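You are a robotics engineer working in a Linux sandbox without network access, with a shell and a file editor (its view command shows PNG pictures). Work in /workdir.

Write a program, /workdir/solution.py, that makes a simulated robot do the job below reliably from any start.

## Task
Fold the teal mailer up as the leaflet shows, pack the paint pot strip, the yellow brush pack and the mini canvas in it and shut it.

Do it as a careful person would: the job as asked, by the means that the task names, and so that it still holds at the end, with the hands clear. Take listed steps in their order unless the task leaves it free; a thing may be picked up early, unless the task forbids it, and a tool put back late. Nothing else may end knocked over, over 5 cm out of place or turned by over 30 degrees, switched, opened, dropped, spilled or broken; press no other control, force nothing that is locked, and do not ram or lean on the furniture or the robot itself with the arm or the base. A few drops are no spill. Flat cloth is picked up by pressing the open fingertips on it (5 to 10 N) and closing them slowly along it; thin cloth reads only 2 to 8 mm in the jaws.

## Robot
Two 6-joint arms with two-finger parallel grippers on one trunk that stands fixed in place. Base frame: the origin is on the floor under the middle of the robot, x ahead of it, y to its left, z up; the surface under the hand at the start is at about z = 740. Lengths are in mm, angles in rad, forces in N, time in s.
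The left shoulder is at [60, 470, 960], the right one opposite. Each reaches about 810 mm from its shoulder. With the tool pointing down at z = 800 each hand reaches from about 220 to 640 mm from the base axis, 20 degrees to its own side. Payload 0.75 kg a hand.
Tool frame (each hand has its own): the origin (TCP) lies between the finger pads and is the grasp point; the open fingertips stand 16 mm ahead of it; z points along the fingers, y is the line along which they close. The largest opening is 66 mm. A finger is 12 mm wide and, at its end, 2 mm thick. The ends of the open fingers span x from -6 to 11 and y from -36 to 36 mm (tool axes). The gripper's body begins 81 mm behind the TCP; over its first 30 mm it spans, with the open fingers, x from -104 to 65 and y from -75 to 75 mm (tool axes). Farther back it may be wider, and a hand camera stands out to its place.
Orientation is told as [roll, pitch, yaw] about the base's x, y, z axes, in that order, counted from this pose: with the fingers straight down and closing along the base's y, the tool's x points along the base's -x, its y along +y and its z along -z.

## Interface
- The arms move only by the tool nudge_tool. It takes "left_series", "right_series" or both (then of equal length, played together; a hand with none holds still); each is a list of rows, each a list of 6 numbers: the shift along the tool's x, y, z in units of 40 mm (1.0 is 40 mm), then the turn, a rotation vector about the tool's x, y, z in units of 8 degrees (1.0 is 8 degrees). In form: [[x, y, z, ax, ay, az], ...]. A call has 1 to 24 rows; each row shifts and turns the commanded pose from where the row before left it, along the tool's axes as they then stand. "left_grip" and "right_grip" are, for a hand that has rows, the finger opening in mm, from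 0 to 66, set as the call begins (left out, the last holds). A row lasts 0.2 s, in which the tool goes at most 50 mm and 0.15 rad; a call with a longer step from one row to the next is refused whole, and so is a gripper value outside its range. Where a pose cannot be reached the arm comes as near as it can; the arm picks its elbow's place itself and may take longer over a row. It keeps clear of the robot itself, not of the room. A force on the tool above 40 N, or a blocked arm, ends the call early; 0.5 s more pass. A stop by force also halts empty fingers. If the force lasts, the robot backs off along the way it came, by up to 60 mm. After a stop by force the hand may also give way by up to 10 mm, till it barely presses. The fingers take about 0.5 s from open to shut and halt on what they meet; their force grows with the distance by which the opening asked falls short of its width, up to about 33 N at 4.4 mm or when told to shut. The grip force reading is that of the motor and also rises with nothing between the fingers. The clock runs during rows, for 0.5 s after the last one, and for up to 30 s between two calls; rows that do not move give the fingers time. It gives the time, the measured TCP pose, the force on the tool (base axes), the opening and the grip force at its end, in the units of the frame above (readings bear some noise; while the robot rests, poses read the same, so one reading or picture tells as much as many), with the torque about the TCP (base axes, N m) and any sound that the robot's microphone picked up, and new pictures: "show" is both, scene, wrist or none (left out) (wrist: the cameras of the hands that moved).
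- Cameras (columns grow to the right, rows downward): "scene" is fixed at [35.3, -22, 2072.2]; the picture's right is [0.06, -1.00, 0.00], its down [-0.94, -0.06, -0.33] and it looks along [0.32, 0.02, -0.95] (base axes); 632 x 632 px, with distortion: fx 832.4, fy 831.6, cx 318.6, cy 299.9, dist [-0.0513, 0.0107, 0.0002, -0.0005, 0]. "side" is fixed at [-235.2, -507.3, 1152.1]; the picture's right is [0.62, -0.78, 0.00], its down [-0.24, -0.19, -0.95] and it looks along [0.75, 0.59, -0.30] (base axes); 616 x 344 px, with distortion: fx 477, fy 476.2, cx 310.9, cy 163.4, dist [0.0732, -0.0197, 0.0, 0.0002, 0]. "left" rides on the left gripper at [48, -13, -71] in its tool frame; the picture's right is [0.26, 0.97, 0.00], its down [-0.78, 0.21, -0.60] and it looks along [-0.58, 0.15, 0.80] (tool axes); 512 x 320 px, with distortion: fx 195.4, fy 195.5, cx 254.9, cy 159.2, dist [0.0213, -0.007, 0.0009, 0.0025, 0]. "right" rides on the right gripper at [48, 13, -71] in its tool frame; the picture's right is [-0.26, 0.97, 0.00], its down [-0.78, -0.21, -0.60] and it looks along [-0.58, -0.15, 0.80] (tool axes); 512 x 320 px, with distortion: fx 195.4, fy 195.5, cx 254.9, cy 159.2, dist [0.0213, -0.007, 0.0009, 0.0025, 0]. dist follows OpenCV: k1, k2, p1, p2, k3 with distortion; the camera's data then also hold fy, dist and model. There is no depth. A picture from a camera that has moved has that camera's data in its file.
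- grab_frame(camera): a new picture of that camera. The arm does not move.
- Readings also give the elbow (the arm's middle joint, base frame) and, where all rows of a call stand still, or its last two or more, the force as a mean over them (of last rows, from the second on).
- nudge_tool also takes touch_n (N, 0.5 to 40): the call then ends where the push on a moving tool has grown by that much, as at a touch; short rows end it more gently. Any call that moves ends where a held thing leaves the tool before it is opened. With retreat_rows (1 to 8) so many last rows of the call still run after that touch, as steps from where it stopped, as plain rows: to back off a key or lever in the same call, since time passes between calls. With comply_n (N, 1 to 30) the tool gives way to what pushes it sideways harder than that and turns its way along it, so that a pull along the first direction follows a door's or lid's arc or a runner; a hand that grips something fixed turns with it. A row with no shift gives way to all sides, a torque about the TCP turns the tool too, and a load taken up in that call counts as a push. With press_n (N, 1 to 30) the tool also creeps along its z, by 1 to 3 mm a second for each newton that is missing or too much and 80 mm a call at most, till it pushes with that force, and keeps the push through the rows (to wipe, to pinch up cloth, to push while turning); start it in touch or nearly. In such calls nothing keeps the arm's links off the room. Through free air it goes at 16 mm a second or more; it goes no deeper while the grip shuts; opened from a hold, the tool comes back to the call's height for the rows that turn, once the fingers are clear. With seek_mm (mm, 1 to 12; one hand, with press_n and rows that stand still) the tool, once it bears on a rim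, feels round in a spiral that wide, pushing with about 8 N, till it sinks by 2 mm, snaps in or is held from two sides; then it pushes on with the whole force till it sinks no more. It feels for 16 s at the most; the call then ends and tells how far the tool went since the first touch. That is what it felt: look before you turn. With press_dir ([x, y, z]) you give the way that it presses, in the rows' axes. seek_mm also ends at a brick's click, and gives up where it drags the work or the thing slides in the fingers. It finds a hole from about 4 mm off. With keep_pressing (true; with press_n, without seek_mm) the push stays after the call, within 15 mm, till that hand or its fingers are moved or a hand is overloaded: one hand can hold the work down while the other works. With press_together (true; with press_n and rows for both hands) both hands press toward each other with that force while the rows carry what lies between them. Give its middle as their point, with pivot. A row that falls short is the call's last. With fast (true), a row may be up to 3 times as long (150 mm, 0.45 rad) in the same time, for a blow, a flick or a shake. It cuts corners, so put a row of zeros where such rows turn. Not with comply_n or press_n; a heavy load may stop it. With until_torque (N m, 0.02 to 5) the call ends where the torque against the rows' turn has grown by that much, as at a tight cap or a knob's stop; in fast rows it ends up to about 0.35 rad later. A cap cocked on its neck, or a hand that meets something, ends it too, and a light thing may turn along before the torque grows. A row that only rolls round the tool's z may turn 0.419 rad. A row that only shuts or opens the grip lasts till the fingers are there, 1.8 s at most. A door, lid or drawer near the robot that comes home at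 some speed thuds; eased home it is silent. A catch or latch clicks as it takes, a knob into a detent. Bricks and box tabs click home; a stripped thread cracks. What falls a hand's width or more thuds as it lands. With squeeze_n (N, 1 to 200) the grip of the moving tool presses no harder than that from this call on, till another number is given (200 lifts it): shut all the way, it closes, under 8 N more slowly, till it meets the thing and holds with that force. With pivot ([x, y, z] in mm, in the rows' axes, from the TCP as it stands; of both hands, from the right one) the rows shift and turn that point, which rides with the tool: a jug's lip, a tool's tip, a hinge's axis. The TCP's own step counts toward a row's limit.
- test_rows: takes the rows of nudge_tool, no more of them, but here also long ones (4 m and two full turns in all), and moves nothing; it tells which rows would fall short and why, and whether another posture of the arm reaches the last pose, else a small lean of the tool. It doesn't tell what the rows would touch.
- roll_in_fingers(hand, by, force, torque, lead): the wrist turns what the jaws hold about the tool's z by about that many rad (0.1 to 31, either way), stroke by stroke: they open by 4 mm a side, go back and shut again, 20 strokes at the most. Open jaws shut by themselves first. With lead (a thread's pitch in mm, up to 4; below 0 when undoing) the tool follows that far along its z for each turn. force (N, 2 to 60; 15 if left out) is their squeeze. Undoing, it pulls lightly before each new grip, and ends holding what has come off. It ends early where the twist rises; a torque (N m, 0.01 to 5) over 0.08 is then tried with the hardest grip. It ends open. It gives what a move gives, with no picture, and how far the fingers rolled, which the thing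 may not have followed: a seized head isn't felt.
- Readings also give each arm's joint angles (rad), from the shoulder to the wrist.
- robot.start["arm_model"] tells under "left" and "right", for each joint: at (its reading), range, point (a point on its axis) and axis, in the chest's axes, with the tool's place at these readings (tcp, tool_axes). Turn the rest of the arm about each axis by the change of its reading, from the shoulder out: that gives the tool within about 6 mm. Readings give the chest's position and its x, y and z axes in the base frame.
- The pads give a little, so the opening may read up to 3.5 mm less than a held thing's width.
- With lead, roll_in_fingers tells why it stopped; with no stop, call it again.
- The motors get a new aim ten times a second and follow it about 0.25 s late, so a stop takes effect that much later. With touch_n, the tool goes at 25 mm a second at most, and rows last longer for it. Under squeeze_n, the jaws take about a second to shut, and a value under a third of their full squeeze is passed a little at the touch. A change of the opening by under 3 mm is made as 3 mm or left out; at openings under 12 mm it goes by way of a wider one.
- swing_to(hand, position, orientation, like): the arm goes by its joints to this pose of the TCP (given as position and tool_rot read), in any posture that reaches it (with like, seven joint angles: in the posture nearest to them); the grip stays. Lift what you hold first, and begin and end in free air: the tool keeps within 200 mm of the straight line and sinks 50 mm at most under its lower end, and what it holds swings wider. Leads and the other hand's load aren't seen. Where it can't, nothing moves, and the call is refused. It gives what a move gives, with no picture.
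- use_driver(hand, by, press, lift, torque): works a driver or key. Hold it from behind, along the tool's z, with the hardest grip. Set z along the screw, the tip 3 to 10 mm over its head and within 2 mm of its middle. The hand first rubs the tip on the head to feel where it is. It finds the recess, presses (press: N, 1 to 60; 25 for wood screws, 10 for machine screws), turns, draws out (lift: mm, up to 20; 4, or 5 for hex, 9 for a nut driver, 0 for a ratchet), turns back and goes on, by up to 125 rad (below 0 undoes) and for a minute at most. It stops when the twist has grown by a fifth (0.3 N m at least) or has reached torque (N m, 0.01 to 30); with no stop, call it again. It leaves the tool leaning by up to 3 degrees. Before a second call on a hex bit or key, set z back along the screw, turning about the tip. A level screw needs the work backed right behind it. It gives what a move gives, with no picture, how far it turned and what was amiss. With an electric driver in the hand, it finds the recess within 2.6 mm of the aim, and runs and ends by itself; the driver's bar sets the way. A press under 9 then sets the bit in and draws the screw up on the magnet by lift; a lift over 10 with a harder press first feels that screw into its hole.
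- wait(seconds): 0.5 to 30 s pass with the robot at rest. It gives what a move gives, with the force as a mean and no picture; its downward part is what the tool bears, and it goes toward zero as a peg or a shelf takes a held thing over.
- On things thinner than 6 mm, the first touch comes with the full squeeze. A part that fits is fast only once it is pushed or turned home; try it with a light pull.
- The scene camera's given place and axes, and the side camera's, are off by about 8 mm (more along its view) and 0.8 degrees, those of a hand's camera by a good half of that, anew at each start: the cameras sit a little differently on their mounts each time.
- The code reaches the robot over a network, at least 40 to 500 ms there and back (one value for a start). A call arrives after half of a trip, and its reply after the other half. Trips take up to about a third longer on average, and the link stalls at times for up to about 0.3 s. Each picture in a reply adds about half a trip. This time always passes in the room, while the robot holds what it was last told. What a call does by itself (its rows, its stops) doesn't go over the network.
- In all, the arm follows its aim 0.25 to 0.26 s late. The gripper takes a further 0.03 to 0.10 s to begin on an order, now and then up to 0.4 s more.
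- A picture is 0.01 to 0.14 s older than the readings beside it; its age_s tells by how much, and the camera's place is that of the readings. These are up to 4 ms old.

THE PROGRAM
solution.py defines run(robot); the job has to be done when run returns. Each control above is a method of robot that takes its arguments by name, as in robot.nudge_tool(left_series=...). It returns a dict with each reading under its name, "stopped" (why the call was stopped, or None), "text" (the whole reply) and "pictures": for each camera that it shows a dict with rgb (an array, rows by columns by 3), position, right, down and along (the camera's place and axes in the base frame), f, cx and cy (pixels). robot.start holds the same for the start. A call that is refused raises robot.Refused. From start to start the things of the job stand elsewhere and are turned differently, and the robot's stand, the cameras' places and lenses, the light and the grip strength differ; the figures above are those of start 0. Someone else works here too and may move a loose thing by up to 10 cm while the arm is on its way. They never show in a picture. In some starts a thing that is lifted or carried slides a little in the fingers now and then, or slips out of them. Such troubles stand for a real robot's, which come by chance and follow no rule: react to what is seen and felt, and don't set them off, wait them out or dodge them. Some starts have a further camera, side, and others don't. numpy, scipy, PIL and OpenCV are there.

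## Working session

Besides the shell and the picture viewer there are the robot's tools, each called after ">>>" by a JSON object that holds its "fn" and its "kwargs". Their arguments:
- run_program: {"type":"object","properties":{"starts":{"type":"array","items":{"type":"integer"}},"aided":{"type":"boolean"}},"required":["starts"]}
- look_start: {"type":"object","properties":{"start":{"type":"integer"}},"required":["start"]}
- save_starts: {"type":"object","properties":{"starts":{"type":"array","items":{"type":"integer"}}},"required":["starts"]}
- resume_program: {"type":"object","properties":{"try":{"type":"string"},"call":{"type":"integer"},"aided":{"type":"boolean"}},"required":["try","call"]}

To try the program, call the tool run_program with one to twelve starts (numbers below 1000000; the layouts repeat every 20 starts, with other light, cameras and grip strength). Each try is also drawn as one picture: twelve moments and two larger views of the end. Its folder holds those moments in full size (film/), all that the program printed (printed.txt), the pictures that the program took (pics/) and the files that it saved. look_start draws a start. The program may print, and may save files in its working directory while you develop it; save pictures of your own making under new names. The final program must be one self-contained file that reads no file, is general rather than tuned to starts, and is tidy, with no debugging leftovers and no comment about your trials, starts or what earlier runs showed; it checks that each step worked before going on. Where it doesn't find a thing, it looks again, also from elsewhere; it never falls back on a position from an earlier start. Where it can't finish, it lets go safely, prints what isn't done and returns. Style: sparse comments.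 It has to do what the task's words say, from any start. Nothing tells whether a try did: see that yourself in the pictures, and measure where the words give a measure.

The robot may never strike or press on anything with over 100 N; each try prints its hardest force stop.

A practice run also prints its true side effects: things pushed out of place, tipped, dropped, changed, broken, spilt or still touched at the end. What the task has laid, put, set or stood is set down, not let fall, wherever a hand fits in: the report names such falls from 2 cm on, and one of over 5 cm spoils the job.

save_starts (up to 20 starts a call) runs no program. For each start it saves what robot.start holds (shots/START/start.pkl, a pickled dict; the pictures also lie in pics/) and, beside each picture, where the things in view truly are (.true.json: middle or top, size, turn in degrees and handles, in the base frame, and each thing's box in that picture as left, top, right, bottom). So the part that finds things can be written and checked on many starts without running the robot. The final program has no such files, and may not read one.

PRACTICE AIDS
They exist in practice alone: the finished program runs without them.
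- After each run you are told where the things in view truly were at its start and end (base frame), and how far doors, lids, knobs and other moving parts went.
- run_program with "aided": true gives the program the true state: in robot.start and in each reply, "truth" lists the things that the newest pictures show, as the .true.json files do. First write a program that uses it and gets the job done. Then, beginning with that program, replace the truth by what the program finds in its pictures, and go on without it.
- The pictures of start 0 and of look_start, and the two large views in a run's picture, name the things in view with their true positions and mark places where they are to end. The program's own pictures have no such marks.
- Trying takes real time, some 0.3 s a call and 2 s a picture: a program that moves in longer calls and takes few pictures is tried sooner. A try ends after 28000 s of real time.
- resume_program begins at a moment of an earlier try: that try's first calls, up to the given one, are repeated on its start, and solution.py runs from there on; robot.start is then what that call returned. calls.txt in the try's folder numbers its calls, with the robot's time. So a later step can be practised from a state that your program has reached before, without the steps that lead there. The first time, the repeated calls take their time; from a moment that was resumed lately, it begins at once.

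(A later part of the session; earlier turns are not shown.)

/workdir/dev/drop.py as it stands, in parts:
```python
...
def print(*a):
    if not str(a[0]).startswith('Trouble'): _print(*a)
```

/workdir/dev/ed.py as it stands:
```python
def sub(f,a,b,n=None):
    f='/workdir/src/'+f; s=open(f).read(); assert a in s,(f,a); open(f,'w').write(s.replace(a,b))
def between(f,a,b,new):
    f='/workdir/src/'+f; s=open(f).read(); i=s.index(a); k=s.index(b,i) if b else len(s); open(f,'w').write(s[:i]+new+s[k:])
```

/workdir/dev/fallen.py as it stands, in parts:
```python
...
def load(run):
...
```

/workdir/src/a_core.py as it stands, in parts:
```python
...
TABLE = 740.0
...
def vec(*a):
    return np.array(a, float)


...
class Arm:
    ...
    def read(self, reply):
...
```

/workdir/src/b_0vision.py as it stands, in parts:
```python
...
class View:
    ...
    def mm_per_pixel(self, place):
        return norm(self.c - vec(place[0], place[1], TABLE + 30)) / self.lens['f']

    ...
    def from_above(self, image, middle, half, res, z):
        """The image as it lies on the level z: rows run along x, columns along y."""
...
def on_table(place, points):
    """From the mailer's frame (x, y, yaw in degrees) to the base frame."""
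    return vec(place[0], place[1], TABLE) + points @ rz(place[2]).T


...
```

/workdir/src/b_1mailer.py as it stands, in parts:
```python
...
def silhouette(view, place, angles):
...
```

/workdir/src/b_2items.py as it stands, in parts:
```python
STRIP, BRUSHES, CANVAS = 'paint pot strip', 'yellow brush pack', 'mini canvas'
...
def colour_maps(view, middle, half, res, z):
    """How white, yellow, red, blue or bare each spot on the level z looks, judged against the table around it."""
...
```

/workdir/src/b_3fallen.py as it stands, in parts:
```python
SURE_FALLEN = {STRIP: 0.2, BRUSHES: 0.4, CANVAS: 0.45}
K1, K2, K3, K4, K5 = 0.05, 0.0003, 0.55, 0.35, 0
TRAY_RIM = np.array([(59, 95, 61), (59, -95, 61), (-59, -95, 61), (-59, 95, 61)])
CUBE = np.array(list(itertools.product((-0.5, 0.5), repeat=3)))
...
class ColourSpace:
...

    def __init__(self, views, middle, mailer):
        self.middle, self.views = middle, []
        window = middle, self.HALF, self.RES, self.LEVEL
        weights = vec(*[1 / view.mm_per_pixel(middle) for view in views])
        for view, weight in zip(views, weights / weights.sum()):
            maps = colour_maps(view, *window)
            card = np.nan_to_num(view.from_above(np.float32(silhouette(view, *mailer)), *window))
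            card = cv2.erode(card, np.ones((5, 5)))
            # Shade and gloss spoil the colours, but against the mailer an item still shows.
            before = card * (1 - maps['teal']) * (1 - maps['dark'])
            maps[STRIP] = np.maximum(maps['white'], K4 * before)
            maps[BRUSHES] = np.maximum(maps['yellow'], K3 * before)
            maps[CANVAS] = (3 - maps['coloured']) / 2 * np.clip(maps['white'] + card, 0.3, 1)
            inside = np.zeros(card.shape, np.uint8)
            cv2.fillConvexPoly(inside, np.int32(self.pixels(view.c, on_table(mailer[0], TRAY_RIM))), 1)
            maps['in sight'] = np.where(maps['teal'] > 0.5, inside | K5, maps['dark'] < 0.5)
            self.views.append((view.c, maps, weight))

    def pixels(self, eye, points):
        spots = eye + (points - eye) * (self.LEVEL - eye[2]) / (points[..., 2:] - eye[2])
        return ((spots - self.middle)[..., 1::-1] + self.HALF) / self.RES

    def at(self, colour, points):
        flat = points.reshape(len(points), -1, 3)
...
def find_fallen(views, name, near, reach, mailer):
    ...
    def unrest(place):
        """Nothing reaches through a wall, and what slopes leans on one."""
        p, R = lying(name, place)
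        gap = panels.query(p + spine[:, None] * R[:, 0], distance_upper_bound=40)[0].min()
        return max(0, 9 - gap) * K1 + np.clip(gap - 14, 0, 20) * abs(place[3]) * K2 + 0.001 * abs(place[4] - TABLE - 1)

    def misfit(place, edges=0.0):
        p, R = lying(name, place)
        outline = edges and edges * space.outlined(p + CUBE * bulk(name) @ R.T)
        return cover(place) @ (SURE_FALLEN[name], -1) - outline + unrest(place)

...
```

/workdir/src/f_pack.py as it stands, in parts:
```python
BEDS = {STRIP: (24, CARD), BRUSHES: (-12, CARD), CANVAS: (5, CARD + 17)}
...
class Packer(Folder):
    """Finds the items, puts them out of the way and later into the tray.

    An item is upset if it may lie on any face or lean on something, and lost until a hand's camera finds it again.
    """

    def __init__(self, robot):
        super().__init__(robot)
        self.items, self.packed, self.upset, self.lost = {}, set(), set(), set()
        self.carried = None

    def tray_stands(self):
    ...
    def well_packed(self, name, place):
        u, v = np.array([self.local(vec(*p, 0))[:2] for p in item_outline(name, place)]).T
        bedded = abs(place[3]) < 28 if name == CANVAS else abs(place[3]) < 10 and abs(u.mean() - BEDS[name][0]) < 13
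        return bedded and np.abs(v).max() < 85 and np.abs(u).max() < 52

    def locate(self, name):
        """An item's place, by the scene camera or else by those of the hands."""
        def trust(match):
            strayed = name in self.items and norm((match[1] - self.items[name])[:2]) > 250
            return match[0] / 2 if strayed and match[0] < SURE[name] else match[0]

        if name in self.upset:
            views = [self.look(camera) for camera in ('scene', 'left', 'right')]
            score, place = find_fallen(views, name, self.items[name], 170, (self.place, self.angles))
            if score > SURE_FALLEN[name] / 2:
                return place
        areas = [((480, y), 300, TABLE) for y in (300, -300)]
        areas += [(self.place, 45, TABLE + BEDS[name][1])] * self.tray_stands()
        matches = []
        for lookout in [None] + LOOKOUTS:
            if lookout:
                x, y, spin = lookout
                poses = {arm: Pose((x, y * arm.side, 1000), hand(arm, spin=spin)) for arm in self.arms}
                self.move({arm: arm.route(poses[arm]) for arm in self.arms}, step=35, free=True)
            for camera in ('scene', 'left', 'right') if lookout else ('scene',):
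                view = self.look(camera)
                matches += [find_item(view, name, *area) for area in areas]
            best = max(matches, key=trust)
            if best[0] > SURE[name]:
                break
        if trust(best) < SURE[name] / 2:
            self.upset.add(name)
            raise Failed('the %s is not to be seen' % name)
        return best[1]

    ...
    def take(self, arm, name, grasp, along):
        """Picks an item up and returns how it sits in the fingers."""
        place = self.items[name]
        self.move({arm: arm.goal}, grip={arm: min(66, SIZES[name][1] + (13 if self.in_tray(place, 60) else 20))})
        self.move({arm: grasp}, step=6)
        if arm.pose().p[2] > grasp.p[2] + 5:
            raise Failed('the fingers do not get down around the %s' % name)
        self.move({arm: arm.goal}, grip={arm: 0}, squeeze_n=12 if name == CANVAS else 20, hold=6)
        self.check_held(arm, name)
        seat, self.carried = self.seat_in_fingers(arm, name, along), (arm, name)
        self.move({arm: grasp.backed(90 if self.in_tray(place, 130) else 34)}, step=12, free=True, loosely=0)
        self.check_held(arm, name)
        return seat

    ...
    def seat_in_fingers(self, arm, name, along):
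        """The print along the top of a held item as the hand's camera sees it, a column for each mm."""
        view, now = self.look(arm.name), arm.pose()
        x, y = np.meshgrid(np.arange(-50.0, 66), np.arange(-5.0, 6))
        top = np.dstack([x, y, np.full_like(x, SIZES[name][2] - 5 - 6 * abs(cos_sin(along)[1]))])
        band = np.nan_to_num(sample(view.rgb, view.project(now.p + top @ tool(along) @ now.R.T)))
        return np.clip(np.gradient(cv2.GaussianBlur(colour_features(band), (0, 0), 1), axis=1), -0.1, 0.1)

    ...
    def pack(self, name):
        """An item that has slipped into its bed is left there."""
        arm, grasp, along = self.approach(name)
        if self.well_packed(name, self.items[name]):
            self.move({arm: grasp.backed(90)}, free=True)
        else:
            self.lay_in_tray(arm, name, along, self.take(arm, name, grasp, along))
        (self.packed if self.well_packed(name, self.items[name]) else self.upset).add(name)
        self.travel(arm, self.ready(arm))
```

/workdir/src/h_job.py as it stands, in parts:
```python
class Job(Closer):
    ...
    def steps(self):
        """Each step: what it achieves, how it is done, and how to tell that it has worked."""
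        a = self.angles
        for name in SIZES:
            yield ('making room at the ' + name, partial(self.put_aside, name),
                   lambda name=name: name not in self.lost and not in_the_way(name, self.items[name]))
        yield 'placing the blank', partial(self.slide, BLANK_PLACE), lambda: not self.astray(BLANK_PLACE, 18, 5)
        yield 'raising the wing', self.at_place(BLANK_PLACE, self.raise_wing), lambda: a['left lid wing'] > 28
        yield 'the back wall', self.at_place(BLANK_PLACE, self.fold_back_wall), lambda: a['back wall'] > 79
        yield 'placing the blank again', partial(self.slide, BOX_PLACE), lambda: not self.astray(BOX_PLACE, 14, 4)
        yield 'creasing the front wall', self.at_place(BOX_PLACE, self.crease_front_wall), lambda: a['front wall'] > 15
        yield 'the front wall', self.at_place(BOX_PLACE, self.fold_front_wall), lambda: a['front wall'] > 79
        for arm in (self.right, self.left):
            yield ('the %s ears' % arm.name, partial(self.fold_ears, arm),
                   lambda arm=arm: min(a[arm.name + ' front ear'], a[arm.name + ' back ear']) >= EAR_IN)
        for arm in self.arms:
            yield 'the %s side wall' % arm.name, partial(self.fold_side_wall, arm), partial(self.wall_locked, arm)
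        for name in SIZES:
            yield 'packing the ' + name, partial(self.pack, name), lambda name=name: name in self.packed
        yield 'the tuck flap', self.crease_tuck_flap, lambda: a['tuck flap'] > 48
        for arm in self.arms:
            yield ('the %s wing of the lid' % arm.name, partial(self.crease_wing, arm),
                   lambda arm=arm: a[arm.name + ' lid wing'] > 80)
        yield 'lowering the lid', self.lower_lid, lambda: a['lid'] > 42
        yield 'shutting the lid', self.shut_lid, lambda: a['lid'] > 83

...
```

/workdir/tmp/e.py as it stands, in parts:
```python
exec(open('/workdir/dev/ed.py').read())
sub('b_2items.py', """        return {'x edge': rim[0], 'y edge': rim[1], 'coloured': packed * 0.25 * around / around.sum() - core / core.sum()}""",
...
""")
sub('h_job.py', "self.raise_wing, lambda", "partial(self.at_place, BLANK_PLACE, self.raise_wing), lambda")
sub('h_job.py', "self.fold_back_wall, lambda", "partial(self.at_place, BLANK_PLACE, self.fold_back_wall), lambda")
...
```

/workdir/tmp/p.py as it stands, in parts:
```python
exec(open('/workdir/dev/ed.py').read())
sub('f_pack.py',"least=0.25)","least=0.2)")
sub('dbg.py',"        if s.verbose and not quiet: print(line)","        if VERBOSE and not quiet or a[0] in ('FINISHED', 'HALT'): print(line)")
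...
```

```bash
cd /workdir; python3 - <<'E'
exec(open('dev/ed.py').read())
f='b_3fallen.py'
sub(f,"K1, K2, K3, K4, K5 = 0.05, 0.0003, 0.55, 0.35, 0\n","")
sub(f,"K4 * before","0.35 * before"); sub(f,"K3 * before","0.55 * before"); sub(f,"inside | K5","inside")
sub(f,"""        return max(0, 9 - gap) * K1 + np.clip(gap - 14, 0, 20) * abs(place[3]) * K2 + 0.001 * abs(place[4] - TABLE - 1)
""","""        return 50 * max(0, 9 - gap) + 0.3 * np.clip(gap - 14, 0, 20) * abs(place[3]) + abs(place[4] - TABLE - 1)
""")
sub(f,"- outline + unrest(place)","- outline + unrest(place) / 1000")
sub(f,'"""Nothing reaches through a wall, and what slopes leans on one."""','"""Nothing reaches through a wall, what slopes leans on one, and lower is likelier."""')
between(f,"    def __init__","    def pixels",'''    def __init__(self, views, middle, mailer):
        self.middle = middle
        weights = vec(*[1 / view.mm_per_pixel(middle) for view in views])
        self.views = [(view.c, self.maps_of(view, *mailer), weight)
                      for view, weight in zip(views, weights / weights.sum())]

    def maps_of(self, view, place, angles):
        """Shade and gloss spoil the colours, but an item still shows against the mailer.
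        The walls and the fingers may hide it."""
        window = self.middle, self.HALF, self.RES, self.LEVEL
        maps = colour_maps(view, *window)
        card = np.nan_to_num(view.from_above(np.float32(silhouette(view, place, angles)), *window))
        card = cv2.erode(card, np.ones((5, 5)))
        before_card = card * (1 - maps['teal']) * (1 - maps['dark'])
        maps[STRIP] = np.maximum(maps['white'], 0.35 * before_card)
        maps[BRUSHES] = np.maximum(maps['yellow'], 0.55 * before_card)
        maps[CANVAS] = (3 - maps['coloured']) / 2 * np.clip(maps['white'] + card, 0.3, 1)
        opening = np.zeros(card.shape, np.uint8)
        cv2.fillConvexPoly(opening, np.int32(self.pixels(view.c, on_table(place, TRAY_RIM))), 1)
        maps['in sight'] = np.where(maps['teal'] > 0.5, opening, maps['dark'] < 0.5)
        return maps

''')
sub('f_pack.py',"""        bedded = abs(place[3]) < 28 if name == CANVAS else abs(place[3]) < 10 and abs(u.mean() - BEDS[name][0]) < 13
""","""        bedded = abs(place[3]) < (28 if name == CANVAS else 10) and abs(u.mean() - BEDS[name][0]) < 13
""")
E
python3 - <<'E'
import pickle,glob,base64,zlib
out=[]
for r in sorted(glob.glob('/workdir/runs/07[0-8]_*')+glob.glob('/workdir/runs/089_*')):
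    try: L=pickle.load(open(r+'/log.pkl','rb'))
    except Exception: continue
    t=[x for e in L for x in e['truth'] or [] if x['name']=='teal mailer lid']
    fs=sorted(glob.glob(r+'/state_*.txt'),key=lambda f:int(f.split('_')[-1][:-4]))
    if not fs or not t or t[-1]['now']<60: continue
    d=pickle.loads(zlib.decompress(base64.b64decode(open(fs[-1]).read().split("'")[1])))['job']
    out.append('%s %.0f/%.1f bw%.0f'%(r[14:].replace('start',''),t[-1]['now'],d['angles']['lid'],d['angles']['back wall']))
print(', '.join(out))
E
sed -n 325,345p runs/089_start47/lines.txt >/dev/null; grep -B8 "341 STOP" runs/089_start47/lines.txt | cut -c1-190; sed -n '/def fold_side_wall/,$p' src/e_fold.py
```

```text
070_1 91/88.2 bw90, 070_16 91/88.9 bw90, 070_6 91/88.0 bw90, 070_8 91/87.5 bw90, 077_10 91/88.2 bw90, 077_11 91/87.8 bw90, 077_12 91/87.6 bw90, 077_13 91/88.8 bw90, 077_14 91/87.4 bw90, 078_15 91/88.3 bw90, 078_17 91/87.7 bw90, 078_18 91/88.3 bw90, 078_20 91/89.0 bw90, 078_27 91/87.0 bw90, 078_29 91/88.6 bw90, 089_42 91/88.0 bw90, 089_44 91/88.6 bw90, 089_45 91/88.8 bw90, 089_46 83/83.9 bw90, 089_47 91/87.5 bw90
  333 fold_side_wall/roll_flap L [-10  85  98] e[-1 -1  1] F[-3  4  2] w0.0 | R [-61 -49  19] e[0 0 0] F[ 2 -1  5] w1.9 | box [1 1 0] t0 z0 fw=90 lbe=90 lfe=90 liw=9 llw=3 low=90 lwt=21 rbe=
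  334 fold_side_wall/roll_flap L [-11  91  89] e[-1 -5  4] F[-2  4  3] w49.6 | R [-61 -49  19] e[0 0 0] F[3 1 5] w1.9 | box [1 1 0] t0 z0 fw=90 lbe=90 lfe=90 liw=15 llw=3 low=90 lwt=40 rbe=8
  335 fold_side_wall/roll_flap L [-11  89  78] e[-1 -5  4] F[-3  4  3] w63.6 | R [-61 -49  19] e[0 0 0] F[2 0 6] w1.9 | box [1 1 0] t0 z0 fw=90 lbe=90 lfe=90 liw=15 llw=3 low=89 lwt=61 rbe=8
  336 fold_side_wall/roll_flap L [-11  85  57] e[-1 -3  2] F[-3  4  3] w63.6 | R [-61 -49  19] e[0 0 0] F[2 0 6] w1.9 | box [1 1 0] t0 z0 bw=86 fw=90 lbe=90 lfe=90 liw=14 llw=3 low=90 lwt=85
  337 fold_side_wall/seat_wall L [-9 78 44] e[-1  0 -2] F[-3  5  3] w55.5 | box [1 1 0] t0 z0 bw=86 fw=90 lbe=90 lfe=90 liw=13 llw=3 low=90 lwt=99 rbe=88 rfe=87
  338 fold_side_wall/seat_wall L [-8 80 34] e[ 0 -2  1] F[ 2 -1  4] w47.4 | box [2 1 0] t0 z0 bw=86 fw=90 lbe=90 lfe=90 liw=28 llw=3 low=90 lwt=99 rbe=88 rfe=87
  339 fold_side_wall/seat_wall L [-7 85 24] e[ 1 -1  1] F[ 0 -2  3] w39.2 | box [1 0 0] t0 z0 bw=86 fw=90 lbe=90 lfe=90 liw=44 llw=3 low=90 lwt=99 rbe=88 rfe=87
  340 fold_side_wall/seat_wall L [-8 90 16] e[ 0 -1 -1] F[ 0 -1  4] w31.1 | box [1 0 0] t0 z0 bw=86 fw=90 lbe=90 lfe=90 liw=58 llw=3 low=90 lwt=99 rbe=88 rfe=87
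341 STOP ['fold_side_wall', 'seat_wall'] stopped in row 4 (right hand): the force on the tool passed its limit at 40 N (the reading
    def fold_side_wall(self, arm):
        self.clasp(self.other(arm))
        sprung = sum(self.angles[name] for name in wall_angles(arm.name, WALL_STATES[0])) > 75
        self.expect(wall_angles(arm.name, WALL_STATES[4]))
        self.raise_sprung_wall(arm) if sprung else self.roll_flap(arm)
        if self.seat_wall(arm):
            self.expect(wall_angles(arm.name, WALL_STATES[-1]))
            self.expect({arm.name + end + ' ear': 90 for end in (' front', ' back')})
        self.unclasp(self.other(arm))

    def outer_finger(self, arm, p, opening, lean_u, lean_out, force=0):
        R = hand(arm, lean_u, lean_out, 0)
        return self.at(p + jaw(R, vec(0, arm.side, 0)) * (opening / 2 + 2), R, (0, -force * arm.side, 0))

    def roll_flap(self, arm):
        """The holder tips the mailer, the other hand scoops under the side flap and rolls it over the ears."""
        holder, s = self.other(arm), arm.side
        held = holder.goal
        scoop = lambda v, z: self.outer_finger(arm, vec(-10, v * s, z), 0, 0, 46)
        self.reach({arm: arm.route(scoop(250, 50)) + [scoop(243, 13)]}, grip={arm: 0}, tolerance=2.5)
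        M, pivot = rz(self.place[2]) @ rx(6.5 * s) @ rz(-self.place[2]), on_table(self.place, vec(0, -103 * s, 0))
        tipped = Pose(pivot + M @ (held.p - pivot) + 3.25 * UP, M @ held.R)
        self.move({holder: [held.pushing(), tipped]}, step=4, hold=2)
        self.move({arm: scoop(212, 14)}, step=5)
        self.move({arm: [self.outer_finger(arm, under_flap(arm, 12, 6, 6, 44), 0, -2, 44),
                         self.outer_finger(arm, under_flap(arm, 16, 7, 7, 42), 0, -3, 43)],
                   holder: [held.pushing(), held]}, step=5)
        legs = [(0, [(30, 10, 10, 38, -6, 40), (45, 10, 10, 35, -10, 34), (62, 10, 10, 35, -15, 26),
                     (80, 12, 12, 35, -20, 18), (90, 18, 14, 35, -22, 14)]),
                (50, [(91, 40, 14, 36, -22, 6)]), (64, [(91, 62, 14, 38, -22, 0)]), (64, [(91, 84, 16, 42, -22, 0)])]
        for opening, keys in legs:
            poses = [self.outer_finger(arm, under_flap(arm, *key[:4]), opening, *key[4:], 1.5) for key in keys]
            self.move(self.braced(arm, poses), grip={arm: opening}, step=7)

    def raise_sprung_wall(self, arm):
        """Both fingers come from outside, one under the half rolled wall and one on its flap, and stand it up."""
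        def pose(v, z, opening, lean_u, lean_out):
            R = hand(arm, lean_u, lean_out, 0)
            p = vec(-10, v * arm.side, z) - opening / 2 * jaw(R, vec(0, arm.side, 0))
            return self.at(p, R, (0, -2 * arm.side, 0))

        start = pose(230, 14, 66, -4, 54).pushing()
        self.reach({arm: arm.route(start.backed(60)) + [start]}, grip={arm: 66}, tolerance=2.5)
        for key in ((160, 14, 66, -6, 54), (146, 29, 66, -9, 44), (134, 41, 66, -13, 34), (118, 48, 62, -17, 26),
                    (105, 50, 56, -20, 22), (105, 50, 56, -22, 2)):
            self.move(self.braced(arm, [pose(*key)]), grip={arm: key[2]}, step=6)

    def seat_wall(self, arm):
        """Closes the jaws on the rolled wall and draws it down till its tabs click into the floor."""
        def astride(opening, z, lean=0, force=2):
            v = arm.side * (105.5 - max(opening, 10) / 2)
            return self.at((-8, v, z), hand(arm, -22, lean, 0), -force * UP)

        R, self.heard = hand(arm, -22, 0, 0), ''
        for opening, z in ((56, 46), (47, 33), (38, 23), (30, 17)):
            self.move({arm: astride(opening, z)}, grip={arm: opening}, step=6)
            if self.tips(arm)[2] > z + 9:
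                raise Failed('the jaws do not go down over the wall')
        self.move({arm: astride(18, 17)}, grip={arm: 0}, step=6, hold=3)
        for _ in range(3):
            self.move({arm: astride(arm.width - 3, 18, 13, -3)}, step=3, hold=2)
            self.move({arm: astride(arm.width, 18, 0, 0)}, step=3)
            if arm.width < 12:
                break
        shut = 5 < arm.width < 14
        self.move({arm: self.at(self.tips(arm), R, -22 * UP)}, grip={arm: 0}, squeeze_n=14, step=3, hold=4)
        self.move({arm: arm.pose()})
        v = self.tips(arm)[1]
        self.move({arm: arm.goal}, grip={arm: 30}, hold=3, squeeze_n=200)
        self.move({arm: [self.at((-8, v, 30), R), self.at((-28, v, 100), R)]}, step=10)
        if shut and 'click' not in self.heard:
            R = hand(arm, -15, 10, -90)
            top = lambda z, force=0: self.at((-3, v, z), R, -force * UP)
            self.reach({arm: arm.route(self.at((-25, v, 110), R)) + [top(76)]}, grip={arm: 0})
            self.move({arm: [top(64, 6), top(63, 21)]}, step=4, hold=4)
            self.move({arm: [top(66), self.at((-25, v + 10 * arm.side, 120), R)]}, step=8)
        return shut
```

```bash
cd /workdir; python3 - <<'E'
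exec(open('dev/ed.py').read())
f='f_pack.py'
sub('h_job.py',"a['lid'] > 83","a['lid'] > 85.5")
sub('h_job.py',"""            yield 'packing the ' + name, partial(self.pack, name), lambda name=name: name in self.packed
""","""            yield ('packing the ' + name, partial(self.pack, name),
                   lambda name=name: name not in self.lost and self.well_packed(name, self.items[name]))
""")
sub(f,"self.items, self.packed, self.upset, self.lost = {}, set(), set(), set()","self.items, self.upset, self.lost = {}, set(), set()")
sub(f,"""            self.upset.add(name)
            self.lost.add(name)
""","""            self.upset.add(name)
""")
sub(f,"""        seat, self.carried = self.seat_in_fingers(arm, name, along), (arm, name)
""","""        seat, self.carried = self.seat_in_fingers(arm, name, along), (arm, name)
        self.lost.add(name)
""")
sub(f,"""        (self.packed if self.well_packed(name, self.items[name]) else self.upset).add(name)
""","""        if not self.well_packed(name, self.items[name]):
            self.upset.add(name)
""")
sub(f,"An item is upset if it may lie on any face or lean on something, and lost until a hand's camera finds it again.","An upset item may lie on any face or lean on something. A lost one has yet to be seen at rest by a hand's camera.")
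E
grep -n "packed" src/*.py | grep -v well_packed; dev/mk drop - 'DROPS = 2'
```

```text
src/b_2items.py:53:def item_pattern(name, yaw, res, side, packed):
src/b_2items.py:73:                'coloured': packed * 0.25 * around / around.sum() - core / core.sum()}
src/dbg.py:139:        s = cls.__new__(cls); s.angles = dict.fromkeys(HINGES, 0.); s.loose = set(); s.moving = set(); s.carried = None; s.upset = set(); s.lost = set(); s.items = {}; s.packed = set(); s.done = []
```

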